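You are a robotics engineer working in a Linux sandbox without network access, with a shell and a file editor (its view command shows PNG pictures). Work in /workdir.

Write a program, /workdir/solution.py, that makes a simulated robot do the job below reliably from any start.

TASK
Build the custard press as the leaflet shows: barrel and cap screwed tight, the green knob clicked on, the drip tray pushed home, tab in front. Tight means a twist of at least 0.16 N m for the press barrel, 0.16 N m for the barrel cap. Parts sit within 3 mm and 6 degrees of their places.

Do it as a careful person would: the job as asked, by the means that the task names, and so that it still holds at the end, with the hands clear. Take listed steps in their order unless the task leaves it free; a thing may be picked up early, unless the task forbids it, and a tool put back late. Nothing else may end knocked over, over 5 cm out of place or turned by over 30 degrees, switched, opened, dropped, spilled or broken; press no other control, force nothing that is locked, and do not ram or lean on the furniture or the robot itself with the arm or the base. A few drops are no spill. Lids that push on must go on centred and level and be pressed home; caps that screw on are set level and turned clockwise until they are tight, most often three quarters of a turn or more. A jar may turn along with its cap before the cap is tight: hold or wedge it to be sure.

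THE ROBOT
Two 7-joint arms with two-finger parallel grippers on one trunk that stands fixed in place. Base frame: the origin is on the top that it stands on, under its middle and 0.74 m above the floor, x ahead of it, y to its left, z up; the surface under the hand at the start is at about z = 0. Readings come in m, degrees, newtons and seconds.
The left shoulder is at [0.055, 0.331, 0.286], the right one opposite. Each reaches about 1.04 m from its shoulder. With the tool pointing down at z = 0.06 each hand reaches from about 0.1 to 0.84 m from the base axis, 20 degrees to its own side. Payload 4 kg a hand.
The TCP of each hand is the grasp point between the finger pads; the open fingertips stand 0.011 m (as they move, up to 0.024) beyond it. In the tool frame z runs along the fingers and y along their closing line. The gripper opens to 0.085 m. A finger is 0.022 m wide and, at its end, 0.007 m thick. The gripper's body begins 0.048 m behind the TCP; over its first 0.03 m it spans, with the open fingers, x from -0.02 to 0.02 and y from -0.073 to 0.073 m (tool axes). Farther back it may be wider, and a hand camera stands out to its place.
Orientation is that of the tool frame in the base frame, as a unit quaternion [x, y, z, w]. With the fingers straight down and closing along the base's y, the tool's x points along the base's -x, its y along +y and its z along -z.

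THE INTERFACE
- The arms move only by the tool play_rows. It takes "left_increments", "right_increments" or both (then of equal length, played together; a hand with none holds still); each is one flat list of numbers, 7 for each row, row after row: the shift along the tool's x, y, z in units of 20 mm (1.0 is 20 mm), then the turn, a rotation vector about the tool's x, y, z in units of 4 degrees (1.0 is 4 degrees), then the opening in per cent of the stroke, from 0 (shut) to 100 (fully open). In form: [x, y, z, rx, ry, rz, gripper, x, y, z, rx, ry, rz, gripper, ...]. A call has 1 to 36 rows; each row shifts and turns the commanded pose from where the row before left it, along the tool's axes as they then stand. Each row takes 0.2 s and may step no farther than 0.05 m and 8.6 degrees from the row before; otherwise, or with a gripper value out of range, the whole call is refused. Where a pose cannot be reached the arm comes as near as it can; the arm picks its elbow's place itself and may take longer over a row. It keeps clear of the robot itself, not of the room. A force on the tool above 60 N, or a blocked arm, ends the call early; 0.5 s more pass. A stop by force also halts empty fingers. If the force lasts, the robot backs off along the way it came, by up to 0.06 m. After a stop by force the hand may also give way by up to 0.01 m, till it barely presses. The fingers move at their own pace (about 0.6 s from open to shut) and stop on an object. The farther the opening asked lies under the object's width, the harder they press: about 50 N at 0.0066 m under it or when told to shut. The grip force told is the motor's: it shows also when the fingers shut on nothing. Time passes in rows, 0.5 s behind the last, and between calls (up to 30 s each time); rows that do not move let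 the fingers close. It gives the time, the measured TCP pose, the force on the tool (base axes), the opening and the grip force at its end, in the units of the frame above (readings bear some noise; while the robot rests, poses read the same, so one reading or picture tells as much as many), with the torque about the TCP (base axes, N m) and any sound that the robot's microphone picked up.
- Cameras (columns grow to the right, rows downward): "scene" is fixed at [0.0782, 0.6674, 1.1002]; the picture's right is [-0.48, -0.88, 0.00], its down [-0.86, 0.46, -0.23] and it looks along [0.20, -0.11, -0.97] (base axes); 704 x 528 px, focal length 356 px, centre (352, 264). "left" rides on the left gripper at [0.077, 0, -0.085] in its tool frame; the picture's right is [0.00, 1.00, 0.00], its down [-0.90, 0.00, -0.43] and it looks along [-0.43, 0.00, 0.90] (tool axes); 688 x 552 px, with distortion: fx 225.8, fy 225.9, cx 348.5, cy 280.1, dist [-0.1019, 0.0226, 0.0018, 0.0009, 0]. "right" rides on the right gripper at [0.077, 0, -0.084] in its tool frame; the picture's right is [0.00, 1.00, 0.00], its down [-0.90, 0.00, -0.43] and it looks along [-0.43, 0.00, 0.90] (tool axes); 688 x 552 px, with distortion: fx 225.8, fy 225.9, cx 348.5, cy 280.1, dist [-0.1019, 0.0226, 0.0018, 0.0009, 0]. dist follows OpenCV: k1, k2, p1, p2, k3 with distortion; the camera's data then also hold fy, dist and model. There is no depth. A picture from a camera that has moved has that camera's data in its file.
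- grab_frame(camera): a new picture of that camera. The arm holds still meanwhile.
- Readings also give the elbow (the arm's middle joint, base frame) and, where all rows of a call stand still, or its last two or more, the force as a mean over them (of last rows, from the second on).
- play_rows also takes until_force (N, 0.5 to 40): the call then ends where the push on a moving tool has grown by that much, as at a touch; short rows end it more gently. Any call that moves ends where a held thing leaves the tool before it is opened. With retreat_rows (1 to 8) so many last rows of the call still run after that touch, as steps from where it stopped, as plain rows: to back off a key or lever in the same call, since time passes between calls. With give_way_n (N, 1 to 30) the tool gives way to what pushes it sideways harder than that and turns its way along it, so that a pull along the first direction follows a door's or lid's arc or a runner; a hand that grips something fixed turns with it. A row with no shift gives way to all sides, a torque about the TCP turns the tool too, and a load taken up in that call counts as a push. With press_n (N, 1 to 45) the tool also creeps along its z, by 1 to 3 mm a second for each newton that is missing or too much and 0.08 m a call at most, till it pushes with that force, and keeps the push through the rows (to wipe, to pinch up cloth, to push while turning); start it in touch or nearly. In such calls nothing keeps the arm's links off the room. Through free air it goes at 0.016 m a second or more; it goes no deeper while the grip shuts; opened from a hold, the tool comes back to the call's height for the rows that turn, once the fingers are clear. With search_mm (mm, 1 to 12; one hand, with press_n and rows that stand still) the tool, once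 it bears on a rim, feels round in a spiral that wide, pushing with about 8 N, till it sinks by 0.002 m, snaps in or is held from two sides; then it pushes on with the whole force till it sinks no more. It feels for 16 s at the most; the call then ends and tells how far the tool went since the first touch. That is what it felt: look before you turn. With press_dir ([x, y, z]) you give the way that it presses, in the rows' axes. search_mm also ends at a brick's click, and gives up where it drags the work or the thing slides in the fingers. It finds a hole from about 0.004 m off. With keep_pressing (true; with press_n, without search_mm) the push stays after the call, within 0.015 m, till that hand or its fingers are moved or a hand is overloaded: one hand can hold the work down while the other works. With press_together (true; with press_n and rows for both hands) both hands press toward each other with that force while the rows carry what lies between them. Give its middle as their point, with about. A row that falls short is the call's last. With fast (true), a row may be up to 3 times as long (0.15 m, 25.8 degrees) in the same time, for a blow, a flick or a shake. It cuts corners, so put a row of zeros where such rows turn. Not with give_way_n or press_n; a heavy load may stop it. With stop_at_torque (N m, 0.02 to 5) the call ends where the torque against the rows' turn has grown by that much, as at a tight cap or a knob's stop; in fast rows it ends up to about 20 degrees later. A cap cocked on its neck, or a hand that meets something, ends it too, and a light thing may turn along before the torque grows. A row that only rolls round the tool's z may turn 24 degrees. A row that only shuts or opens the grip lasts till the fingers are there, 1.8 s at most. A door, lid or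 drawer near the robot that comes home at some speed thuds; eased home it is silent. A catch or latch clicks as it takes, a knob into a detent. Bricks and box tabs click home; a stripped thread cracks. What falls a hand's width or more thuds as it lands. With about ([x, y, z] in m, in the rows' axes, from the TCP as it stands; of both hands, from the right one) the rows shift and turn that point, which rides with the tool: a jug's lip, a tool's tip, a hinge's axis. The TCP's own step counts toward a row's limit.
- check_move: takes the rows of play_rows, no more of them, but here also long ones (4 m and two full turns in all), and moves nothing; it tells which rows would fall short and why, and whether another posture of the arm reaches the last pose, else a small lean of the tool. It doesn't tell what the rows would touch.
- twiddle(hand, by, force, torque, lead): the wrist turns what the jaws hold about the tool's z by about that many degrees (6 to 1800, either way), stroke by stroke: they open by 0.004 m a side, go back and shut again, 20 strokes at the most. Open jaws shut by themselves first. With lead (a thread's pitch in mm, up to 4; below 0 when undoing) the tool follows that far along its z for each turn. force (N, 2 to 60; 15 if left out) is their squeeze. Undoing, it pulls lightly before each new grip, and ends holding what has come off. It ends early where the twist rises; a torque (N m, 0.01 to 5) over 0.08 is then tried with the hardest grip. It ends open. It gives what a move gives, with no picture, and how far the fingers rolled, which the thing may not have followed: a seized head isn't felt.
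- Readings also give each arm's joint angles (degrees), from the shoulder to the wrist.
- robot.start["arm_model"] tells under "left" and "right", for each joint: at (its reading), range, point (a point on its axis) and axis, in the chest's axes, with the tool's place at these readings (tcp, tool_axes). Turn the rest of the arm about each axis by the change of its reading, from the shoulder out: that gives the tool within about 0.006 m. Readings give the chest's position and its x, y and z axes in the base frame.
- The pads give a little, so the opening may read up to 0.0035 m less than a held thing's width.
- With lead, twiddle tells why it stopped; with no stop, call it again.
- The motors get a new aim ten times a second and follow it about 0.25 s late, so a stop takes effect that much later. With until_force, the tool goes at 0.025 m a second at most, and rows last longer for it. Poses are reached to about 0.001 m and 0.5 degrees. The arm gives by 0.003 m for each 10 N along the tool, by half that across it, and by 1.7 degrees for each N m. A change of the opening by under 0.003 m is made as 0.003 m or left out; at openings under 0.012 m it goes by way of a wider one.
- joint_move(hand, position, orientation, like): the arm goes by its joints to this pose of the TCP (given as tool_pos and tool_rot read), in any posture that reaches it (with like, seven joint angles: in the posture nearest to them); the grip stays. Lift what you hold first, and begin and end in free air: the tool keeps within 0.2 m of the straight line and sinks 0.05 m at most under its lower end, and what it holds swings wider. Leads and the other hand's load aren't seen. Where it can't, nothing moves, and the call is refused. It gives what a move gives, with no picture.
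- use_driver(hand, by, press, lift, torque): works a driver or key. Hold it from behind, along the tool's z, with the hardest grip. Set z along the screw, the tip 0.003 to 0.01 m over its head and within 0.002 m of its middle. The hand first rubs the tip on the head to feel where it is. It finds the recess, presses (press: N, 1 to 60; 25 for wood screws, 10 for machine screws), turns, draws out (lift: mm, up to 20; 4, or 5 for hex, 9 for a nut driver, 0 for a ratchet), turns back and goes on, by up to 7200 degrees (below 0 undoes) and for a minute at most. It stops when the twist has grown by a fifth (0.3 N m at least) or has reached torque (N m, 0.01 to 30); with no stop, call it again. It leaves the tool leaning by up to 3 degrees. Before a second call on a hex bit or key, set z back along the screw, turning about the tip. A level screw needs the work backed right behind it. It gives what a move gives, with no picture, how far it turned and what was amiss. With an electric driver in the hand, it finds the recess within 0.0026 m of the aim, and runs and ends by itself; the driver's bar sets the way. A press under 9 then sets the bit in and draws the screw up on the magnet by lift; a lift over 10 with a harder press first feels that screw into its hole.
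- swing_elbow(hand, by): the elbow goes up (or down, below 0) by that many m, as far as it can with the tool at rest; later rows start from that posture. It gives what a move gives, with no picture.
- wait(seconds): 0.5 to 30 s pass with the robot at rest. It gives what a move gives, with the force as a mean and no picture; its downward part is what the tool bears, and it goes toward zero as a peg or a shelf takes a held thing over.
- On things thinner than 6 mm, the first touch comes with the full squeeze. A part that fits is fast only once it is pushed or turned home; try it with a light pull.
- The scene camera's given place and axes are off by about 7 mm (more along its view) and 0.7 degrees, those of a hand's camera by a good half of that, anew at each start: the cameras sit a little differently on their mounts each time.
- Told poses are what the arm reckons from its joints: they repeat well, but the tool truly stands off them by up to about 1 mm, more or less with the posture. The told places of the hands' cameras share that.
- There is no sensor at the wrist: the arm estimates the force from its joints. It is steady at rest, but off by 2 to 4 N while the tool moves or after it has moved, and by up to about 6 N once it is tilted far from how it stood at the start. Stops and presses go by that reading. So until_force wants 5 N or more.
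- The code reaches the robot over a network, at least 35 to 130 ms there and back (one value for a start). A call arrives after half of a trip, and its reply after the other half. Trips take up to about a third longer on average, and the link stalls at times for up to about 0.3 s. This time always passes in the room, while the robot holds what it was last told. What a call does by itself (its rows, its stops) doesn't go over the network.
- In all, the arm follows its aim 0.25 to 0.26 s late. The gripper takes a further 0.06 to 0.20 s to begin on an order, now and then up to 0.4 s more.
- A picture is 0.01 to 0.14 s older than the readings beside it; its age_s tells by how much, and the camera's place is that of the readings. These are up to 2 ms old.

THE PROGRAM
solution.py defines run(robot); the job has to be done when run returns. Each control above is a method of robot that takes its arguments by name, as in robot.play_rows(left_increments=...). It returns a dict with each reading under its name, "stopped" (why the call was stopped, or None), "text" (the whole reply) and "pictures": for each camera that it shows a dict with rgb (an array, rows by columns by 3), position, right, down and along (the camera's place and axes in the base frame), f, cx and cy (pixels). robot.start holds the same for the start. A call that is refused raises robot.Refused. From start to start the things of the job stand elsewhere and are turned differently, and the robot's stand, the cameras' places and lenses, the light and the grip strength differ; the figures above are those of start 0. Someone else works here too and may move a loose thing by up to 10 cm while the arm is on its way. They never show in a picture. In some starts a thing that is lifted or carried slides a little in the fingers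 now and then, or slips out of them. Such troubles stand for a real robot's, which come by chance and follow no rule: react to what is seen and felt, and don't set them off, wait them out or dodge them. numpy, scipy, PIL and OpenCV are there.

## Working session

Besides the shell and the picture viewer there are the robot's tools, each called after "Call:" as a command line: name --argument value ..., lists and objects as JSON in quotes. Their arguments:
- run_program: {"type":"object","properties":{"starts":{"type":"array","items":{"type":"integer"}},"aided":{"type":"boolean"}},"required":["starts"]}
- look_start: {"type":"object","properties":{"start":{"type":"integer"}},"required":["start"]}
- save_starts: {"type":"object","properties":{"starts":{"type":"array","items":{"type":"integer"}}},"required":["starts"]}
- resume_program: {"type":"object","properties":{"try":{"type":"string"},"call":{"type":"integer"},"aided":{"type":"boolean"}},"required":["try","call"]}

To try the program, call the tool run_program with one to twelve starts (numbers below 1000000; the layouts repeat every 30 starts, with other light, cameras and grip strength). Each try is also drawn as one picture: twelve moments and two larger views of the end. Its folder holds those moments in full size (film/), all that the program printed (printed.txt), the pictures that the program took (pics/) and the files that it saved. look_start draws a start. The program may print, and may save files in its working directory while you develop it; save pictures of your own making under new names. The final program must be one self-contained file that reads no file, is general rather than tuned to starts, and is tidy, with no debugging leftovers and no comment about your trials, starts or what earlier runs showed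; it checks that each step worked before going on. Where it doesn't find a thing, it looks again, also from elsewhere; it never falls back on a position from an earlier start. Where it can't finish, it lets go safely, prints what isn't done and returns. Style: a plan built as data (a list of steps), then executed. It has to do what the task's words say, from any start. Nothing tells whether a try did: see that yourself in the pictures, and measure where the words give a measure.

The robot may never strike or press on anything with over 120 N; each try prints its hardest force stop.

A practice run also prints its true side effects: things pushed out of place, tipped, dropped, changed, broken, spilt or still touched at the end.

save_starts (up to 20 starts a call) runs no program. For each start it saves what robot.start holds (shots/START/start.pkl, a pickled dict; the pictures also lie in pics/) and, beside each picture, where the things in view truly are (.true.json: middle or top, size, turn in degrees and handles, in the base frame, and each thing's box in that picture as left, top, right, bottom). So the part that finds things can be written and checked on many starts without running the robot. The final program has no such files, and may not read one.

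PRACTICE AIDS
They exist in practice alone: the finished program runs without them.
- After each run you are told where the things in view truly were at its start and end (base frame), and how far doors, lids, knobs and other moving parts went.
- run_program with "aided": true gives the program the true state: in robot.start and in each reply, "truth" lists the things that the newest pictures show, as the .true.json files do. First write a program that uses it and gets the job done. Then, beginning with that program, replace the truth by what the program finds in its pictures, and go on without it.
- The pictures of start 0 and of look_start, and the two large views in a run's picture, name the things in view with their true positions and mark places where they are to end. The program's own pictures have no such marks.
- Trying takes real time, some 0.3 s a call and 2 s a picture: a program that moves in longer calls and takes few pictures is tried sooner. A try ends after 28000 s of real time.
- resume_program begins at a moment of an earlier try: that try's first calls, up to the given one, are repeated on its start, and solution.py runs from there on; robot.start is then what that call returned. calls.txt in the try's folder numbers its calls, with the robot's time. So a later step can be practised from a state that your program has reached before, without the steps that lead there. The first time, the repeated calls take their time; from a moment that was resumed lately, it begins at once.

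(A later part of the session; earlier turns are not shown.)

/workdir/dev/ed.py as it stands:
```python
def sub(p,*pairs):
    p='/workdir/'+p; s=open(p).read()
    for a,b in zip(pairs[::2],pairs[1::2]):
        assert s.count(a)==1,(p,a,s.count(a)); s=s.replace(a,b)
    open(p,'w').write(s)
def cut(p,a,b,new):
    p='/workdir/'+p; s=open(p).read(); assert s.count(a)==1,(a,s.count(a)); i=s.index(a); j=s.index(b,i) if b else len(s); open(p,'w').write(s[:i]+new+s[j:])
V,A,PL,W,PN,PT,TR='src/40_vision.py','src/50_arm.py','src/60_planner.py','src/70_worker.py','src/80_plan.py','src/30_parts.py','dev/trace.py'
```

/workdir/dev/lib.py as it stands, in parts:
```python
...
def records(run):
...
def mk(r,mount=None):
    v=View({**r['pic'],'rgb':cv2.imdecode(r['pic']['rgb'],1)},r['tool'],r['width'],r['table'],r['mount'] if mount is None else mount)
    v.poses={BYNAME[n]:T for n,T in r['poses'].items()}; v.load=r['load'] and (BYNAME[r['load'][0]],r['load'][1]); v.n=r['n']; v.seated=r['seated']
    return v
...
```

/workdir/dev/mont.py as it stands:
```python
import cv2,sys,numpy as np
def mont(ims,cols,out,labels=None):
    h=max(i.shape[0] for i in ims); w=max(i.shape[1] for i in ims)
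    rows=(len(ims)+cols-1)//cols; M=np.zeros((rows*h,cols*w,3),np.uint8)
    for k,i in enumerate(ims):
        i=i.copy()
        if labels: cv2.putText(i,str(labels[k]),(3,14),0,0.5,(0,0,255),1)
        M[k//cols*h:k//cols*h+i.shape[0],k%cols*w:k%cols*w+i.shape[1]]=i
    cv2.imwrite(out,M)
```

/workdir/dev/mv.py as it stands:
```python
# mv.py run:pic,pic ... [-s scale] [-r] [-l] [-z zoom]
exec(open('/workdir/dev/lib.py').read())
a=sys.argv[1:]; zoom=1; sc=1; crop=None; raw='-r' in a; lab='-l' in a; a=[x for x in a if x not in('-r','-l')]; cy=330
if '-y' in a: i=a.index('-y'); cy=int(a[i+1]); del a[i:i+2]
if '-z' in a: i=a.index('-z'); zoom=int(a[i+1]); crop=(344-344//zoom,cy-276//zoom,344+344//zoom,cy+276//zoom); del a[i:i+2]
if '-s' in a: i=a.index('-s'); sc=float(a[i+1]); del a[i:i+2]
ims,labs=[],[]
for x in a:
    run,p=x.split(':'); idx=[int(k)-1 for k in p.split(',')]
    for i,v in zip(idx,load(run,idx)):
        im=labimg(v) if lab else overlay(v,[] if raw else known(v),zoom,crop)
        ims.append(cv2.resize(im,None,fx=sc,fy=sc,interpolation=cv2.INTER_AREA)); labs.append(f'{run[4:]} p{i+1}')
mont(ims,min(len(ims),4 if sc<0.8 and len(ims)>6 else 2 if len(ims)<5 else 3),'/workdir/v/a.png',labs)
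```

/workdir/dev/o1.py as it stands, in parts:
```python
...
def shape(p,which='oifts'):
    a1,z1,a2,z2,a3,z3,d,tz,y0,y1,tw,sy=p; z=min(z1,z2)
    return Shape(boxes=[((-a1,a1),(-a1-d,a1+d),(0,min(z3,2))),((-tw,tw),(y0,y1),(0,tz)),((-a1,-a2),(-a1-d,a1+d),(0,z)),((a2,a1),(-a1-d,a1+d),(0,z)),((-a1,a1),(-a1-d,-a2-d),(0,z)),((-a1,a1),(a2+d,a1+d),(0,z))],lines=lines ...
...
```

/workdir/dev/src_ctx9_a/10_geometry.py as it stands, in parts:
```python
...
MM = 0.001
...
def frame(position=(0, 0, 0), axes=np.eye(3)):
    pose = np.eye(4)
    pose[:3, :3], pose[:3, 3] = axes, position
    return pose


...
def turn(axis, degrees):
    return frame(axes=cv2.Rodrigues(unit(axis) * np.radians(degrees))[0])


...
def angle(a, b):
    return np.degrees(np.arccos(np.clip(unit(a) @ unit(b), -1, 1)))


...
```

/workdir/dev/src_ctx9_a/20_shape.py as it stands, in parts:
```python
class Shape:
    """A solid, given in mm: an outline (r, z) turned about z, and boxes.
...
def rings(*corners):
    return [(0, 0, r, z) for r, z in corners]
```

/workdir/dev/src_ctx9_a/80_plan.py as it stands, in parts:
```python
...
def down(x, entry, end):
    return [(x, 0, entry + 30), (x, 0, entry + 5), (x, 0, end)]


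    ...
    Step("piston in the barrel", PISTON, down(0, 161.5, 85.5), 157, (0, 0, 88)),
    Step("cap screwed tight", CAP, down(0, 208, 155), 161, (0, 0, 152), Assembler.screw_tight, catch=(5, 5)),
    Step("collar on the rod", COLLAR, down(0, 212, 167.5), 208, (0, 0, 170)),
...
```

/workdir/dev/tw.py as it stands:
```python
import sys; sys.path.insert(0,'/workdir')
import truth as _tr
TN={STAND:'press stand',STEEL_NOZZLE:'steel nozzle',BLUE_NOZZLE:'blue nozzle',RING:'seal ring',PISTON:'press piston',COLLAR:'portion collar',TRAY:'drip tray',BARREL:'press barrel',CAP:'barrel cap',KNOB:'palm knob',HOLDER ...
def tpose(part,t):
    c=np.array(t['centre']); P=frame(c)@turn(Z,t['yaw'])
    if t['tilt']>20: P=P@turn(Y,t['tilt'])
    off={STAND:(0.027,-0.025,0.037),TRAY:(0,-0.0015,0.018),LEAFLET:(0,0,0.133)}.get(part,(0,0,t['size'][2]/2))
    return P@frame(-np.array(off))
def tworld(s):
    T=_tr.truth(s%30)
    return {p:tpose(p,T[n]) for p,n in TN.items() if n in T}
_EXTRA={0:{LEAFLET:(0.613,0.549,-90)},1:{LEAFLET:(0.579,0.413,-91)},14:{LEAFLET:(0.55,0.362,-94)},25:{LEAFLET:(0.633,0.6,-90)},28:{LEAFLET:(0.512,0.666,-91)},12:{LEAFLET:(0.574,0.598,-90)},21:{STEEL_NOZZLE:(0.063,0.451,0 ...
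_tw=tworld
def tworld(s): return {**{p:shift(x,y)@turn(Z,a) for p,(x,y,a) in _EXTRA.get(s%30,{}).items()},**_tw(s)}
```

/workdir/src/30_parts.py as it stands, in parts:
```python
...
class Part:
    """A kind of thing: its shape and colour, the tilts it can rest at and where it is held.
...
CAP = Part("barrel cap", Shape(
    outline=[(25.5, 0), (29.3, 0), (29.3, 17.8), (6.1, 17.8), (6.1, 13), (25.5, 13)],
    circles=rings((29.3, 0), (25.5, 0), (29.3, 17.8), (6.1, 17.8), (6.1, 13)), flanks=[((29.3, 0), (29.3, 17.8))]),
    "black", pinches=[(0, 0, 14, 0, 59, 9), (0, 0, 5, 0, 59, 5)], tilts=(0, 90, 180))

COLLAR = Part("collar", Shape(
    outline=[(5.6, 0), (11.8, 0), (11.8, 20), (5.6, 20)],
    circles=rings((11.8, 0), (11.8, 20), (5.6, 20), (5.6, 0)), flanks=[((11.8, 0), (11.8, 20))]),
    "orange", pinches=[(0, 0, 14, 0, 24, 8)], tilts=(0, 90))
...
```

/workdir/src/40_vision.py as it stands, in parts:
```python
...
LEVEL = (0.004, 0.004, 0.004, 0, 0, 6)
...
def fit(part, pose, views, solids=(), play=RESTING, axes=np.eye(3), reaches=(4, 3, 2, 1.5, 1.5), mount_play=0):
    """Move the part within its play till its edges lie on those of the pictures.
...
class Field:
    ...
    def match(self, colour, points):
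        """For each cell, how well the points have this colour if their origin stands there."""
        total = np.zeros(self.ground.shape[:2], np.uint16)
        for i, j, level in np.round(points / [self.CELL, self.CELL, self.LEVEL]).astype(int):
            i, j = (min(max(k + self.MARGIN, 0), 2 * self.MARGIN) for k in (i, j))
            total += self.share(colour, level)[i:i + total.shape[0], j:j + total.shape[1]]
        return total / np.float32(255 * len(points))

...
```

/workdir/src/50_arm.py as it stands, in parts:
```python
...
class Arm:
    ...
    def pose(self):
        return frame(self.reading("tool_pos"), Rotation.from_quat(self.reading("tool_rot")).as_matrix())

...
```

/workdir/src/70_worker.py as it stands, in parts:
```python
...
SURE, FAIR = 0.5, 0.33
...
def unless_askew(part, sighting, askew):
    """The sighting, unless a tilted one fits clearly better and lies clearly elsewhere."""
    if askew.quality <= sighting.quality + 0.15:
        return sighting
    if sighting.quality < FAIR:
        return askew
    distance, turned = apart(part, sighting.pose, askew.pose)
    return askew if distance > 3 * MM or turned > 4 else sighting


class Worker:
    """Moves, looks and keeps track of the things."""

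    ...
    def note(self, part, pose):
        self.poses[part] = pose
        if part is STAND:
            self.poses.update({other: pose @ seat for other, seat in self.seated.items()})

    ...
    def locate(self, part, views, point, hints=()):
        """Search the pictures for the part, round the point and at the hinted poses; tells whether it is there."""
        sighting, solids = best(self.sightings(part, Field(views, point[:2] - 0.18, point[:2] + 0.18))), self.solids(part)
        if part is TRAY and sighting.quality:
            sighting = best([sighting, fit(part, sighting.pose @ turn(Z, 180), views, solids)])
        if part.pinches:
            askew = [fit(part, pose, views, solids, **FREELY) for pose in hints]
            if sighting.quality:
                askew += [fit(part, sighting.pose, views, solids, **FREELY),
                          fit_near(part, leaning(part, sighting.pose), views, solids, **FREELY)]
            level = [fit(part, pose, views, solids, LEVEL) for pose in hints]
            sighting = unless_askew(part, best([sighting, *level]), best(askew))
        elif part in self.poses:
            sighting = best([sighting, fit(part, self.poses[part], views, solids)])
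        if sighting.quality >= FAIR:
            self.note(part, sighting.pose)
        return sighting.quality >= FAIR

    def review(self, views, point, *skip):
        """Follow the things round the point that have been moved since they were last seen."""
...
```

```bash
cd /workdir && for r in 032_start72 035_start33 036_start58 036_start56 036_start46; do echo == $r; awk '/assemble barrel cap/{c++} c==1' runs/$r/log.txt | grep -v -E "sightings|locate|find" | head -22 | cut -c1-230; done
```

```text
== 032_start72
[305 p87 654s c101]  assemble barrel cap
[309 p89 659s c105]   pick barrel cap
[314 p91 672s c106]    confirm barrel cap -> True q 0.49 moved [-0.2 -0.1]
[319 p92 676s c106]    grasp barrel cap -> cost 0.3 lean 0/0 w 58.4 held [ 0.4 -0.1 23.5]
[321 p93 678s c106]    inspect  -> q 0.78 took [0. 0. 0.] p-0.0 at [ -71.9 -171.8   30.4] tilt 0.0 ERR [1.2 0.3 0.7] tilt 0
[321 p93 678s c106]   insert barrel cap
[323 p94 681s c106]    inspect  -> q 0.79 took [-0.1 -0.   0.1] p0.0 at [  0.7   1.  237.5] tilt 0.2 ERR [0.9 0.6 0.6] tilt 0
[325 p95 683s c106]    inspect  -> q 0.80 took [-0.  0.  0.] p-0.0 at [ -0.2   0.  212.4] tilt 0.2 ERR [ 1.2 -0.4  0.7] tilt 0
[330 p95 693s c107]      . play_rows {'until_force': 6} ["stopped in row 30 (left hand): the force on the tool changed by as much as was asked; the commanded pose now lies on the row's line, as far along as the tool got"] F [-0.2 
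[330 p95 693s c107]   insert barrel cap -> [ -0.6  -0.3 160.6] tilt 0.2
[331 p95 759s c107]     . twiddle {'hand': 'left', 'by': 1200, 'force': 30, 'torque': 0.25, 'lead': 2} ['fingers rolled: 880.0', 'strokes: 6'] F [0.1 1.4 0.2]
[332 p95 800s c107]     . twiddle {'hand': 'left', 'by': 1200, 'force': 30, 'torque': 0.25, 'lead': 2} ['fingers rolled: 322.0', 'strokes: 4', 'stopped: the twist at the wrist rose to the torque asked for'] F [ 0.7  3.8 -1.2]
[333 p95 812s c107]     . twiddle {'hand': 'left', 'by': 1200, 'force': 30, 'torque': 0.25, 'lead': 2} ['fingers rolled: 2.0', 'strokes: 2', 'stopped: the twist at the wrist rose to the torque asked for'] F [ 1.5  2.7 -0.2]
[339 p96 829s c107]     . swing_elbow {'hand': 'left', 'by': 0.4} ['left hand out of reach, approached as far as the arm can: row 1'] F [ 0.6  0.9 -0.3]
[341 p97 830s c108]   check barrel cap q 0.74 [  0.4   0.3 150.6] tilt 0.0 q 0.75 [  0.2   0.2 150.7] tilt 0.7 MB 217
[341 p97 830s c108]  assemble collar
[345 p99 835s c109]   pick collar
[355 p102 847s c109]    grasp collar -> cost 6.6 lean 25/25 w 23.6 held [ 7.1  0.3 28.5]
[357 p103 849s c109]    inspect  -> q 0.80 took [-0. -0.  0.] p0.0 at [111.8 115.   29.8] tilt 0.2 ERR [ 0.7  0.4 -0.1] tilt 0
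[357 p103 849s c109]   insert collar
[359 p104 855s c110]    inspect  -> q 0.69 0.69 took [-0.  0. -0.] p-0.0 at [  0.2   0.3 242.3] tilt 0.4 ERR [ 0.5 -0.4 -0.5] tilt 0
[361 p105 858s c110]    inspect  -> q 0.67 0.66 took [ 0. -0. -0.] p-0.0 at [  0.7  -0.3 216.7] tilt 0.2 ERR [ 1.2 -0.1 -0.3] tilt 0
== 035_start33
[422 p88 834s c140]  assemble barrel cap
[430 p90 843s c142]   pick barrel cap
[437 p92 858s c142]    confirm barrel cap -> True q 0.47 moved [-0.2  0.1]
[442 p93 863s c142]    grasp barrel cap -> cost 0.3 lean 0/0 w 57.3 held [ 0.1  0.5 24.5]
[444 p94 865s c143]    inspect  -> q 0.70 0.70 took [0. 0. 0.] p-0.0 at [-66.7 116.9  29.8] tilt 0.0 ERR [-1.5  1.2  0.3] tilt 0
[444 p94 865s c143]   insert barrel cap
[448 p95 871s c143]    inspect  -> q 0.69 0.71 took [-0.1 -0.   0.1] p0.1 at [ -0.3   0.1 237.7] tilt 0.2 ERR [-1.2  0.5  0.4] tilt 0
[450 p96 874s c143]    inspect  -> q 0.71 took [-0. -0.  0.] p0.0 at [  0.6  -0.5 212.6] tilt 0.2 ERR [-1.4  1.   0.5] tilt 0
[455 p96 884s c143]      . play_rows {'until_force': 6} ["stopped in row 29 (left hand): the force on the tool changed by as much as was asked; the commanded pose now lies on the row's line, as far along as the tool got"] F [-1.7 
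[455 p96 884s c143]   insert barrel cap -> [ -0.5  -0.2 159.5] tilt 0.3
[456 p96 950s c143]     . twiddle {'by': 1200, 'force': 30, 'torque': 0.25, 'lead': 2} ['fingers rolled: 870.0', 'strokes: 6'] F [-0.1 -1.2  1.1]
[457 p96 992s c144]     . twiddle {'by': 1200, 'force': 30, 'torque': 0.25, 'lead': 2} ['fingers rolled: 322.0', 'strokes: 4', 'stopped: the twist at the wrist rose to the torque asked for'] F [ 0.3 -1.4 -0.3]
[458 p96 1004s c144]     . twiddle {'by': 1200, 'force': 30, 'torque': 0.25, 'lead': 2} ['fingers rolled: 2.0', 'strokes: 2', 'stopped: the twist at the wrist rose to the torque asked for'] F [ 0.  -1.6  0.2]
[469 p98 1022s c144]   check barrel cap q 0.65 [  0.3  -0.2 151.6] tilt 0.0 q 0.64 [  0.3  -0.1 151.7] tilt 1.2 MB 224
[469 p98 1022s c144]  assemble collar
[477 p100 1032s c145]   pick collar
[484 p102 1046s c145]    confirm collar -> True q 0.45 moved [-0.4 -0. ]
[489 p103 1050s c145]    grasp collar -> cost 1.5 lean 0/0 w 23.2 held [ 0.7 -0.  29.8]
[491 p104 1052s c146]    inspect  -> q 0.59 0.61 took [-0. -0. -0.] p-0.0 at [72.5 92.1 30. ] tilt 0.0 ERR [-0.  0. -0.] tilt 0
[491 p104 1052s c146]   insert collar
[495 p105 1059s c146]    inspect  -> q 0.57 0.59 took [-0.  0. -0.] p-0.0 at [ -0.   -0.2 242.1] tilt 0.0 ERR [ 0.   0.1 -0.1] tilt 0
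[497 p106 1061s c146]    inspect  -> q 0.55 0.58 took [0.1 0.  0. ] p-0.0 at [  0.3   0.4 216.9] tilt 0.0 ERR [-0.2  0.1  0.1] tilt 0
== 036_start58
[488 p99 827s c77]  assemble barrel cap
[496 p101 835s c80]   pick barrel cap
[508 p104 851s c80]    grasp barrel cap -> cost 0.3 lean 0/0 w 58.7 held [-0.1  0.1 24.2]
[510 p105 853s c80]    inspect  -> q 0.64 0.65 took [0. 0. 0.] p-0.0 at [195.6 -85.8  30.2] tilt 0.0 ERR [-1.4  0.4 -0.1] tilt 0
[510 p105 853s c80]   insert barrel cap
[514 p106 862s c81]    inspect  -> q 0.82 took [-0.1 -0.   0.1] p0.0 at [ -0.1   0.2 237.6] tilt 0.2 ERR [-0.8 -0.1  0.5] tilt 0
[516 p107 864s c81]    inspect  -> q 0.82 took [-0. -0.  0.] p-0.0 at [ -0.2  -0.5 213.3] tilt 0.2 ERR [-0.9  0.1  0.8] tilt 0
[521 p107 873s c81]      . play_rows {'until_force': 6} ["stopped in row 30 (left hand): the force on the tool changed by as much as was asked; the commanded pose now lies on the row's line, as far along as the tool got"] F [0.9 0
[521 p107 873s c81]   insert barrel cap -> [ -0.    0.3 160.1] tilt 0.2
[522 p107 944s c81]     . twiddle {'by': 1200, 'force': 30, 'torque': 0.25, 'lead': 2} ['fingers rolled: 1010.0', 'strokes: 6'] F [1.2 1.2 0. ]
[523 p107 984s c81]     . twiddle {'by': 1200, 'force': 30, 'torque': 0.25, 'lead': 2} ['fingers rolled: 322.0', 'strokes: 4', 'stopped: the twist at the wrist rose to the torque asked for'] F [ 1.7 -1.  -0.2]
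[524 p107 996s c81]     . twiddle {'by': 1200, 'force': 30, 'torque': 0.25, 'lead': 2} ['fingers rolled: 2.0', 'strokes: 2', 'stopped: the twist at the wrist rose to the torque asked for'] F [ 0.9 -0.5  0.4]
[535 p109 1020s c82]   check barrel cap q 0.68 [ -0.2  -0.1 151.2] tilt 0.0 q 0.68 [ -0.1  -0.2 151.1] tilt 0.8 MB 224
[535 p109 1020s c82]  assemble collar
[543 p111 1030s c83]   pick collar
[550 p113 1047s c83]    confirm collar -> True q 0.49 moved [-0.3  0.3]
[555 p114 1050s c84]    grasp collar -> cost 2.4 lean 0/0 w 23.2 held [-0.1  0.4 30.3]
[557 p115 1053s c84]    inspect  -> q 0.60 0.60 took [ 0. -0. -0.] p0.0 at [-119.3 -177.1   30.2] tilt 0.0 ERR [ 0.3 -0.2 -0.2] tilt 0
[557 p115 1053s c84]   insert collar
[561 p116 1060s c84]    inspect  -> q 0.30 0.33 took [-0.1  0.  -0. ] p0.0 at [  0.1  -0.  241.4] tilt 0.1 ERR [-0.   0.7  0.6] tilt 0
[563 p117 1062s c85]    inspect  -> q 0.33 0.39 took [0.2 0.  0.1] p-0.0 at [  0.7  -0.5 216.6] tilt 0.1 ERR [0.2 0.3 0.4] tilt 0
[568 p117 1071s c85]   insert collar -> [  0.5  -0.  169.2] tilt 0.4
== 036_start56
[480 p97 802s c73]  assemble barrel cap
[489 p99 813s c76]   pick barrel cap
[502 p102 838s c76]    grasp barrel cap -> cost 0.4 lean 0/0 w 58.7 held [-0.   0.2 23.8]
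[504 p103 839s c76]    inspect  -> q 0.87 took [ 0. -0. -0.] p0.0 at [-215.3  245.6   30.8] tilt 0.1 ERR [-0.7  0.4  0.3] tilt 180
[504 p103 839s c76]   insert barrel cap
[509 p104 846s c77]    inspect  -> q 0.81 took [-0. -0.  0.] p0.0 at [  0.4   0.2 237.8] tilt 0.3 ERR [-0.   0.2  0.3] tilt 180
[511 p105 848s c77]    inspect  -> q 0.80 took [-0.  0.  0.] p0.0 at [  0.1   0.3 213.1] tilt 0.4 ERR [-0.1 -0.1  0. ] tilt 180
[516 p105 858s c77]      . play_rows {'until_force': 6} ["stopped in row 28 (left hand): the force on the tool changed by as much as was asked; the commanded pose now lies on the row's line, as far along as the tool got"] F [-1.2 
[517 p105 875s c77]      . play_rows {'press_n': 8, 'search_mm': 4} ['the left tool went since the first touch: [0.0007, 0.0015, -0.0002]'] F [-2.7  1.   9. ]
[517 p105 875s c77]    press  -> [ -0.6   2.1 161.5] tilt 0.1
[518 p105 876s c77]      . play_rows {'until_force': 6} ["stopped in row 3 (left hand): the force on the tool changed by as much as was asked; the commanded pose now lies on the row's line, as far along as the tool got"] F [-0.5  
[519 p105 893s c77]      . play_rows {'press_n': 25, 'search_mm': 4} ['the left tool went since the first touch: [0.0003, -0.001, -0.0009]'] F [-2.2  0.2  5.5]
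[519 p105 893s c77]    press  -> [  0.3   1.7 160.3] tilt 0.3
[520 p105 894s c77]      . play_rows {'until_force': 6} ["stopped in row 3 (left hand): the force on the tool changed by as much as was asked; the commanded pose now lies on the row's line, as far along as the tool got"] F [ 0.4 -
[520 p105 894s c77]   insert barrel cap -> [  0.5   1.5 160.2] tilt 0.3
[521 p105 955s c77]     . twiddle {'by': 1200, 'force': 30, 'torque': 0.25, 'lead': 2} ['fingers rolled: 800.0', 'strokes: 5'] F [-0.6  1.7  3.2]
[522 p105 1018s c77]     . twiddle {'by': 1200, 'force': 30, 'torque': 0.25, 'lead': 2} ['fingers rolled: 800.0', 'strokes: 5'] F [ 1.3 -1.3  0.9]
[523 p105 1078s c77]     . twiddle {'by': 1200, 'force': 30, 'torque': 0.25, 'lead': 2} ['fingers rolled: 720.0', 'strokes: 5'] F [0.1 0.6 0.8]
[524 p105 1138s c77]     . twiddle {'by': 1200, 'force': 30, 'torque': 0.25, 'lead': 2} ['fingers rolled: 720.0', 'strokes: 5'] F [-0.2  1.3  0.7]
[525 p105 1198s c77]     . twiddle {'by': 1200, 'force': 30, 'torque': 0.25, 'lead': 2} ['fingers rolled: 720.0', 'strokes: 5'] F [-1.6  0.4  2.8]
[526 p105 1257s c77]     . twiddle {'by': 1200, 'force': 30, 'torque': 0.25, 'lead': 2} ['fingers rolled: 720.0', 'strokes: 5'] F [0.  0.3 2.1]
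[527 p105 1259s c77]   !! assemble the barrel cap does not get tight
== 036_start46
[507 p103 860s c74]  assemble barrel cap
[517 p105 871s c76]   pick barrel cap
[528 p108 886s c76]    grasp barrel cap -> cost 0.5 lean 0/0 w 57.2 held [-0.2  0.3 23.9]
[530 p109 888s c76]    inspect  -> q 0.86 took [ 0. -0. -0.] p-0.0 at [-206.2 -278.4   30. ] tilt 0.0 ERR [0.2 0.6 0.1] tilt 180
[530 p109 888s c76]   insert barrel cap
[535 p110 895s c76]    inspect  -> q 0.80 took [-0. -0.  0.] p0.0 at [ -0.3  -0.  238.3] tilt 0.1 ERR [-0.   0.1 -0.2] tilt 180
[537 p111 897s c77]    inspect  -> q 0.79 took [-0.  0.  0.] p0.0 at [  0.1  -0.  212.4] tilt 0.1 ERR [-0.6  0.9 -0.3] tilt 180
[542 p111 907s c77]      . play_rows {'until_force': 6} ["stopped in row 28 (left hand): the force on the tool changed by as much as was asked; the commanded pose now lies on the row's line, as far along as the tool got"] F [-1.9 
[543 p111 924s c77]      . play_rows {'press_n': 8, 'search_mm': 4} ['the left tool went since the first touch: [0.0005, -0.0007, 0.0]'] F [-0.8  3.1  8.6]
[543 p111 924s c77]    press  -> [ -0.1   0.6 161.3] tilt 0.1
[544 p111 925s c77]      . play_rows {'until_force': 6} ["stopped in row 3 (left hand): the force on the tool changed by as much as was asked; the commanded pose now lies on the row's line, as far along as the tool got"] F [-1.   
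[545 p111 942s c77]      . play_rows {'press_n': 25, 'search_mm': 4} ['the left tool went since the first touch: [0.0, 0.0, 0.0]'] F [-3.   2.5  7.5]
[545 p111 942s c77]    press  -> [  0.2   0.9 161.3] tilt 0.1
[546 p111 943s c77]      . play_rows {'until_force': 6} ["stopped in row 3 (left hand): the force on the tool changed by as much as was asked; the commanded pose now lies on the row's line, as far along as the tool got"] F [-1.6  
[546 p111 943s c77]    !! insert the barrel cap does not go in
[546 p111 943s c77]   !! assemble the barrel cap does not go in
[546 p111 943s c77]  recover 
[548 p111 948s c77]   set_down 
[552 p112 956s c77]    inspect  -> q 0.76 took [ 0. -0. -0.] p-0.0 at [126.5 133.1  63.7] tilt 0.3 ERR [-0.2  0.1  0.4] tilt 180
[555 p112 963s c77]      . play_rows {'until_force': 6} ["stopped in row 7 (left hand): the force on the tool changed by as much as was asked; the commanded pose now lies on the row's line, as far along as the tool got"] F [-0.5 -
```

```bash
cd /workdir && cat > dev/c2.py <<'E'
exec(open('/workdir/dev/lib.py').read())
import re
RIM=Part("rim",Shape(outline=CAP.shape.outline/MM,circles=rings((25.5,17.8))),"any")
def meas(T,V,solids):
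    up=fit(CAP,T,V,solids,LEVEL); m=frame(CAP.shape.middle)
    other=fit(CAP,up.pose@m@turn(Y,180)@inv(m),V,solids,LEVEL)
    return '%.2f %.2f %.2f %.2f'%(up.quality,other.quality,other.quality/up.quality,fit(RIM,up.pose,V,solids,np.zeros(6),reaches=[1.5]).quality)
for run in sys.argv[1:]:
    L=open(f'/workdir/runs/{run}/log.txt').read().split('\n'); R=None
    for l in L:
        m=re.match(r'\[\d+ p(\d+) .*(locate barrel cap -> True|check barrel cap)',l)
        if not m: continue
        R=R or records(run); p=int(m.group(1)); V=[mk(R[i]) for i in (p-2,p-1)]
        t=R[p-1].get('truth') or []; t=t.get('things',[]) if isinstance(t,dict) else t
        t=next((x for x in t if x['name']=='barrel cap'),None)
        if not t or 20<t['tilt']<160: continue
        solids=[(q.shape,T) for q,T in V[-1].poses.items() if q is not CAP]
        print(run[4:],p,t['tilt'],int(t['centre'][2]*1000),meas(frame(np.array(t['centre'])-CAP.shape.middle),V,solids))
E
ls runs | grep -E "^03[2456]" | xargs -n 10 -P 4 python dev/c2.py | sort -k8 -n > /tmp/c2.txt; wc -l /tmp/c2.txt; tail -32 /tmp/c2.txt
```

```text
104 /tmp/c2.txt
start50 16 0 9 0.82 0.46 0.57 0.02
start52 16 0 9 0.80 0.46 0.58 0.02
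start54 116 0 9 0.81 0.46 0.56 0.02
start56 19 0 9 0.83 0.47 0.57 0.02
start62 80 0 9 0.83 0.48 0.58 0.02
start64 81 0 9 0.81 0.45 0.56 0.02
start66 77 0 9 0.82 0.46 0.56 0.02
start66 81 0 9 0.85 0.47 0.56 0.02
start88 80 0 9 0.77 0.42 0.54 0.02
start39 23 0 9 0.84 0.48 0.57 0.03
start53 73 0 9 0.74 0.47 0.64 0.03
start62 98 0 9 0.79 0.48 0.61 0.03
start66 89 0 161 0.63 0.38 0.61 0.03
start43 16 0 9 0.75 0.46 0.61 0.04
start89 87 0 9 0.82 0.50 0.61 0.05
start56 33 180 9 0.80 0.78 0.98 0.63
start52 134 180 171 0.73 0.75 1.03 0.65
start56 111 180 171 0.69 0.71 1.03 0.65
start56 128 179 171 0.64 0.69 1.09 0.66
start46 105 180 9 0.78 0.78 1.00 0.68
start47 30 180 9 0.79 0.80 1.01 0.69
start52 124 180 171 0.74 0.75 1.02 0.70
start56 107 180 171 0.78 0.78 1.01 0.70
start56 99 180 9 0.78 0.82 1.05 0.73
start47 109 180 9 0.76 0.82 1.08 0.74
start46 114 180 9 0.74 0.79 1.07 0.75
start52 139 180 171 0.80 0.82 1.03 0.76
start52 30 180 9 0.77 0.83 1.07 0.76
start52 116 180 9 0.80 0.83 1.04 0.77
start52 129 180 171 0.77 0.81 1.05 0.77
start52 144 180 171 0.76 0.83 1.08 0.78
start46 30 180 9 0.79 0.83 1.05 0.79/workdir/dev/c2.py:7: RuntimeWarning: invalid value encountered in scalar divide
  return '%.2f %.2f %.2f %.2f'%(up.quality,other.quality,other.quality/up.quality,fit(RIM,up.pose,V,solids,np.zeros(6),reaches=[1.5]).quality)
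```

```bash
cd /workdir && python - <<'E'
exec(open('dev/ed.py').read())
sub(PT,'''    "black", pinches=[(0, 0, 14, 0, 59, 9), (0, 0, 5, 0, 59, 5)], tilts=(0, 90, 180))
''','''    "black", pinches=[(0, 0, 14, 0, 59, 9), (0, 0, 5, 0, 59, 5)], tilts=(0, 90, 180))

# An overturned cap shows all the edges of an upright one. It is told by its inner rim, where the flat top would be.
CAP_MOUTH = Part("mouth of the cap", Shape(outline=CAP.shape.outline / MM, circles=rings((25.5, 17.8))), "any")
''')
sub(W,'''        if sighting.quality >= FAIR:
            self.note(part, sighting.pose)
        return sighting.quality >= FAIR

    def review''','''        if sighting.quality < FAIR:
            return False
        self.note(part, sighting.pose)
        if part is CAP and fit(CAP_MOUTH, sighting.pose, views, solids, np.zeros(6), reaches=[1.5]).quality >= FAIR:
            self.note(part, sighting.pose @ frame(2 * part.shape.middle) @ turn(Y, 180))
        return True

    def review''')
sub(PN,'down(0, 208, 155), 161,','down(0, 208, 155), 159.3,')
E
grep -B4 -A9 "no longer where it was" runs/03[456]_*/log.txt | grep -E "no longer|confirm|locate" | cut -c6-190
```

```text
034_start85/log.txt-[458 p94 917s c96]    locate collar -> True [322.1 532.6   0. ] tilt 0.0 yaw -0
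034_start85/log.txt-[462 p95 929s c97]    confirm collar -> False q 0.00 moved [0. 0.]
034_start85/log.txt:[462 p95 929s c97]    !! grasp the collar is no longer where it was
034_start85/log.txt:[462 p95 929s c97]    !! pick the collar is no longer where it was
034_start85/log.txt:[462 p95 929s c97]   !! assemble the collar is no longer where it was
034_start85/log.txt-[472 p97 947s c98]    locate collar -> True [295.5 605.4   0. ] tilt 0.0 yaw 0
035_start32/log.txt-[156 p34 298s c109]   locate collar -> True [385.5  97.7   0. ] tilt 0.0 yaw -0
035_start32/log.txt-[161 p35 313s c111]   confirm collar -> False q 0.00 moved [0. 0.]
035_start32/log.txt:[161 p35 313s c111]   !! grasp the collar is no longer where it was
035_start32/log.txt:[161 p35 313s c111]   !! pick the collar is no longer where it was
035_start32/log.txt:[161 p35 313s c111]  MESS trouble the collar is no longer where it was
035_start32/log.txt-[172 p37 326s c114]    locate drip tray -> True [180.1 149.2   0. ] tilt 0.0 yaw -31
035_start32/log.txt-[176 p38 338s c114]    confirm barrel -> True q 0.49 moved [0. 0.]
035_start45/log.txt-[127 p26 244s c70]   locate barrel -> True [183.5 126.9   0. ] tilt 0.0 yaw -0
035_start45/log.txt-[132 p27 262s c77]   confirm barrel -> False q 0.30 moved [0. 0.]
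035_start45/log.txt:[132 p27 262s c77]   !! grasp the barrel is no longer where it was
035_start45/log.txt:[132 p27 262s c77]   !! pick the barrel is no longer where it was
035_start45/log.txt:[132 p27 262s c77]  MESS trouble the barrel is no longer where it was
036_start49/log.txt-[145 p32 245s c36]   locate collar -> True [413.3   7.4   0. ] tilt 0.0 yaw 0
036_start49/log.txt-[150 p33 257s c36]   confirm collar -> False q 0.00 moved [0. 0.]
036_start49/log.txt:[150 p33 257s c36]   !! grasp the collar is no longer where it was
036_start49/log.txt:[150 p33 257s c36]   !! pick the collar is no longer where it was
036_start49/log.txt:[150 p33 257s c36]  MESS trouble the collar is no longer where it was
036_start49/log.txt-[160 p35 271s c37]    confirm barrel -> True q 0.42 moved [0. 0.]
036_start49/log.txt-[160 p35 271s c38]    locate drip tray -> True [195.2 -24.6   0. ] tilt 0.0 yaw -108
036_start53/log.txt-[151 p32 260s c42]   locate barrel cap -> True [551.5 291.6   0. ] tilt 0.0 yaw 0
036_start53/log.txt-[155 p33 268s c43]   confirm barrel cap -> False q 0.00 moved [0. 0.]
036_start53/log.txt:[155 p33 268s c43]   !! grasp the barrel cap is no longer where it was
036_start53/log.txt:[155 p33 268s c43]   !! pick the barrel cap is no longer where it was
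036_start53/log.txt:[155 p33 268s c43]  MESS trouble the barrel cap is no longer where it was
036_start53/log.txt-[166 p35 284s c45]    locate drip tray -> True [261.5  92.8   0. ] tilt 0.0 yaw -140
036_start56/log.txt-[78 p16 143s c32]   locate barrel -> True [ 49.9 127.4   0. ] tilt 0.0 yaw 0
036_start56/log.txt-[83 p17 153s c33]   confirm barrel -> False q 0.03 moved [0. 0.]
036_start56/log.txt:[83 p17 153s c33]   !! grasp the barrel is no longer where it was
036_start56/log.txt:[83 p17 153s c33]   !! pick the barrel is no longer where it was
036_start56/log.txt:[83 p17 153s c33]  MESS trouble the barrel is no longer where it was
036_start56/log.txt-[93 p19 164s c35]   locate barrel cap -> True [489.6 298.3   0. ] tilt 0.0 yaw 0
036_start56/log.txt-[643 p128 1794s c99]    locate barrel cap -> True [359.3 212.7  63.9] tilt 90.4 yaw 139
036_start56/log.txt-[648 p129 1809s c100]    confirm barrel cap -> False q 0.06 moved [0. 0.]
036_start56/log.txt:[648 p129 1809s c100]    !! grasp the barrel cap is no longer where it was
036_start56/log.txt:[648 p129 1809s c100]    !! pick the barrel cap is no longer where it was
036_start56/log.txt:[648 p129 1809s c100]   !! assemble the barrel cap is no longer where it was
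036_start56/log.txt-[659 p131 1831s c103]    locate barrel cap -> False 
036_start56/log.txt-[704 p141 1888s c104]     confirm barrel cap -> False q 0.14 moved [0. 0.]
036_start58/log.txt-[82 p18 150s c36]   locate collar -> True [496.4 415.2   0. ] tilt 0.0 yaw 0
036_start58/log.txt-[87 p19 159s c37]   confirm collar -> False q 0.00 moved [0. 0.]
036_start58/log.txt:[87 p19 159s c37]   !! grasp the collar is no longer where it was
036_start58/log.txt:[87 p19 159s c37]   !! pick the collar is no longer where it was
036_start58/log.txt:[87 p19 159s c37]  MESS trouble the collar is no longer where it was
036_start58/log.txt-[99 p21 181s c38]   locate knob -> True [325.4 867.2   0. ] tilt 0.0 yaw 0
```

```bash
cd /workdir && cat > dev/c3.py <<'E'
exec(open('/workdir/dev/lib.py').read())
for run,p,n,tn in [('035_start32',35,'collar','portion collar'),('035_start45',27,'barrel','press barrel'),('036_start49',33,'collar','portion collar'),('036_start53',33,'barrel cap','barrel cap'),('036_start56',17,'barrel','press barrel'),('036_start58',19,'collar','portion collar')]:
    r=records(run)[p-1]; t=r['truth']; t=t.get('things',[]) if isinstance(t,dict) else t
    t=next((x for x in t if x['name']==tn),None)
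    print(run,p,r['poses'][n][:3,3]*1000,t and np.array(t['centre'])*1000, 'lean',angle(r['tool'][:3,2],-Z))
E
python dev/c3.py; python dev/mv.py 035_start45:27,26 036_start56:17,16; grep -h -B3 -A3 REFUSED runs/03[456]*/log.txt | cut -c1-260
```

```text
035_start32 35 [385.5  97.7   0. ] [431.  65.  10.] lean 45.01580012595445
035_start45 27 [183.5 126.9   0. ] [184. 127.  48.] lean 64.84950585683562
036_start49 33 [413.3   7.4   0. ] [356. -12.  10.] lean 44.88753575830248
036_start53 33 [551.5 291.6   0. ] [584. 240.   9.] lean 34.99347939540275
036_start56 17 [ 49.9 127.4   0. ] [-19. 189.  48.] lean 64.95053427908003
036_start58 19 [496.4 415.2   0. ] [436. 428.  10.] lean 45.152500291940086
[84 p18 172s c82]  pick piston
[97 p21 194s c82]   grasp piston -> cost 3.7 lean 65/65 w 9.9 held [97.7 -0.1 59.1]
[99 p22 196s c82]   inspect  -> q 0.73 took [ 0. -0. -0.] p-0.0 at [-240.   -12.6   29.9] tilt 0.1 ERR [ 0.  -0.2  0.1] tilt 0
[101 p22 199s c83]  !! REFUSED joint_move it found no way there; nothing moved [ 72.3  76.    9.5 114.7  66.8 104.4 108.5]
[103 p22 203s c83]  !! REFUSED joint_move it found no way there; nothing moved [ 82.9 108.4  15.4 143.6  82.8 115.8 173.2]
[104 p22 205s c83]    . play_rows {} ['the left forearm leant on something, up to 68 N', 'stopped in row 6 (left hand): the arm was blocked (forearm on something outside); the commanded pose is now the measured one'] F [-1.6  2.1 -5.5]
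[104 p22 205s c83]  MESS trouble stopped in row 6 (left hand): the arm was blocked (forearm on something outside); the commanded pose is now the measured one
[104 p22 205s c83]  recover 
--
[540 p112 1050s c148]    grasp collar -> cost 6.6 lean 35/55 w 23.2 held [-11.    0.1  25.7]
[542 p113 1052s c148]    inspect  -> q 0.55 0.55 took [-0. -0. -0.] p-0.0 at [276.4  20.1  39.6] tilt 90.0 ERR [-1.7 -0.7  0.5] tilt 90
[542 p113 1052s c148]   set_down 
[544 p113 1053s c148]    !! REFUSED joint_move it found no way there; nothing moved [  72.3   54.9    2.9   91.6   37.8   78.1 -153.7]
[547 p114 1060s c149]    inspect  -> q 0.64 0.47 took [ 0. -0.  0.] p-0.0 at [274.6  -2.4  63.9] tilt 0.3 ERR [-0.6  0.5  1.2] tilt 1
[550 p114 1068s c149]      . play_rows {'until_force': 6} ["stopped in row 8 (left hand): the force on the tool changed by as much as was asked; the commanded pose now lies on the row's line, as far along as the tool got"] F [ 0.2 -0.4  2.1]
[552 p114 1071s c149]   find collar
--
[83 p18 167s c57]   confirm collar -> True q 0.52 moved [1.1 1.4]
[88 p19 170s c57]   grasp collar -> cost 4.9 lean 45/45 w 24.1 held [10.1  0.2 25.7]
[90 p20 172s c57]   inspect  -> q 0.72 took [-0.  0.  0.] p0.0 at [361.7 -76.2  29.5] tilt 0.0 ERR [-1.   0.6  1.7] tilt 0
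[94 p20 180s c57]  !! REFUSED joint_move it found no way there; nothing moved [ -7.7  43.9   2.  132.9 -56.8 109.  -29.5]
[97 p20 187s c57]    . play_rows {} ['the left wrist leant on something, up to 153 N', 'stopped in row 7 (left hand): the arm was blocked (hand on something outside); the commanded pose is now the measured one'] F [ 2.3 -2.5  1. ]
[97 p20 187s c57]  MESS trouble stopped in row 7 (left hand): the arm was blocked (hand on something outside); the commanded pose is now the measured one
[97 p20 187s c57]  recover 
[97 p20 187s c57]   set_down 
[98 p20 188s c58]      . play_rows {} ['the left wrist leant on something, up to 13 N'] F [ 1.7 -2.6  0.6]
[99 p20 190s c58]      . joint_move {} ['the left wrist leant on something, up to 8 N'] F [ 4.  -1.4 -1.8]
[101 p20 192s c58]    !! REFUSED joint_move it found no way there; nothing moved [ 51.6  38.   -1.2 123.7  -1.1  80.    5.6]
[105 p21 199s c58]    inspect  -> q 0.70 0.70 took [0. 0. 0.] p0.0 at [360.8 -76.1  63.8] tilt 0.1 ERR [-1.2  0.4  1.4] tilt 0
[108 p21 207s c58]      . play_rows {'until_force': 6} ["stopped in row 8 (left hand): the force on the tool changed by as much as was asked; the commanded pose now lies on the row's line, as far along as the tool got"] F [-1.  -0.8  1.8]
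[110 p21 210s c58]  find piston
--
[123 p26 264s c83]   confirm barrel -> True q 0.34 moved [-6.8  1.8]
[128 p27 269s c84]   grasp barrel -> cost 21.7 lean 65/65 w 47.1 held [65.4 -0.1 40. ]
[130 p28 271s c84]   inspect  -> q 0.76 took [ 0.  0. -0.] p0.0 at [101.2 172.   30.1] tilt 0.2 ERR [-1.3 -0.7  1.5] tilt 0
[133 p28 278s c84]  !! REFUSED joint_move it found no way there; nothing moved [  97.4   59.6    2.    76.2   39.2  115.8 -141. ]
[134 p28 281s c84]    . play_rows {} ['left hand out of reach, approached as far as the arm can: row 11 (row 11: the arm would meet the other arm; short by 0.006 m and 4.0 degrees)'] F [-0.1 -2.4  0. ]
[135 p28 281s c84]    . play_rows {} ['left hand out of reach, approached as far as the arm can: row 1 (row 1: the arm would meet the other arm; short by 0.009 m and 2.0 degrees)'] F [-0.2 -2.1  0. ]
[135 p28 281s c84]  MESS trouble the arm fell short
--
[96 p21 232s c106]   confirm barrel -> True q 0.47 moved [ 1.7 -3.7]
[104 p23 240s c106]   grasp piston -> cost 3.7 lean 65/65 w 9.6 held [98.3 -0.5 57.7]
[106 p24 242s c106]   inspect  -> q 0.77 took [-0.   0.1  0. ] p-0.0 at [-198.   281.7   30. ] tilt 0.1 ERR [ 0.2  0.1 -0.3] tilt 0
[108 p24 244s c107]  !! REFUSED joint_move it found no way there; nothing moved [ 54.7  81.6  14.5  74.7  41.7 115.8 -53.3]
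[110 p24 248s c107]    . play_rows {} ['the left wrist leant on something, up to 82 N', 'stopped in row 3 (left hand): the arm was blocked (hand on something outside); the commanded pose is now the measured one'] F [1.2 2.4 0.6]
[110 p24 248s c107]  MESS trouble stopped in row 3 (left hand): the arm was blocked (hand on something outside); the commanded pose is now the measured one
[110 p24 248s c107]  recover 
--
[417 p85 613s c65]    grasp barrel -> cost 6.6 lean 70/25 w 47.2 held [31.4 -0.2 74.8]
[419 p86 615s c65]    inspect  -> q 0.84 took [ 0.  0. -0.] p-0.0 at [ 312.7 -124.6   62.5] tilt 94.8 ERR [ 0.4 -0.  -0.4] tilt 95
[419 p86 615s c65]   insert barrel
[421 p86 618s c65]    !! REFUSED joint_move it found no way there; nothing moved [  0.6  18.2  -1.  108.3 -21.7  70.  -45. ]
[423 p86 619s c65]    !! REFUSED joint_move it found no way there; nothing moved [  0.6  18.1  -1.  108.2 -21.7  70.1 -45. ]
[427 p87 633s c66]    inspect  -> q 0.46 0.53 took [-0.  0.  0.] p0.0 at [  0.1  -0.5 117.5] tilt 0.3 ERR [ 0.2 -0.1  1. ] tilt 1
[429 p88 635s c67]    inspect  -> q 0.53 0.57 took [ 0. -0.  0.] p-0.1 at [-0.2  0.1 93.5] tilt 0.2 ERR [ 0.4 -0.5 -0.2] tilt 0
[434 p88 642s c67]      . play_rows {'until_force': 6} ["stopped in row 12 (left hand): the force on the tool changed by as much as was asked; the commanded pose now lies on the row's line, as far along as the tool got"] F [ 0.6 -0.1  3.4]
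--
[505 p105 744s c78]    grasp barrel -> cost 26.9 lean 32/85 w 47.5 held [-71.4  -0.4  23.5]
[507 p106 746s c78]    inspect  -> q 0.83 took [0. 0. 0.] p0.0 at [-92.3 157.4  62.1] tilt 94.9 
[507 p106 746s c78]   set_down 
[509 p106 747s c78]    !! REFUSED joint_move it found no way there; nothing moved [ 75.6  47.7   3.1 120.9  51.7  62.2 -40.6]
[514 p107 765s c79]    inspect  -> q 0.61 0.63 took [-0.   0.1 -0. ] p-0.1 at [-258.6   26.9   63.2] tilt 0.3 
[517 p107 773s c79]      . play_rows {'until_force': 6} ["stopped in row 7 (left hand): the force on the tool changed by as much as was asked; the commanded pose now lies on the row's line, as far along as the tool got"] F [-3.4  0.7  1. ]
[519 p107 776s c79]   find barrel
--
[836 p171 2128s c183]    sightings barrel cap -> 0.39 [-129.6   45.7    0. ] tilt 0.0 yaw -0 | 0.36 [-129.6   45.7   17.8] tilt 180.0 yaw 180 next [0.3, 0.2, 0.17]
[836 p171 2128s c183]    locate barrel cap -> True [-129.6   45.7    0. ] tilt 0.0 yaw -0
[836 p171 2128s c183]   pick barrel cap
[838 p171 2132s c183]    !! REFUSED joint_move it found no way there; nothing moved [103.8  11.   -1.2  81.4  -5.3  92.4  61.3]
[840 p171 2133s c184]    !! REFUSED joint_move it found no way there; nothing moved [103.8  11.   -1.2  82.3  -5.4  91.6  61.2]
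[842 p171 2134s c184]    !! REFUSED joint_move it found no way there; nothing moved [103.8  11.   -1.2  82.3  -5.4  91.6  61.2]
[843 p171 2136s c184]      . play_rows {} ["left hand out of reach, approached as far as the arm can: row 4 (row 4: the arm would meet the robot's body; short by 0.02 m and 3.0 degrees)"] F [-1.4  2.3  1.5]
[843 p171 2136s c184]    !! grasp the arm fell short
[843 p171 2136s c184]    !! pick the arm fell short
```

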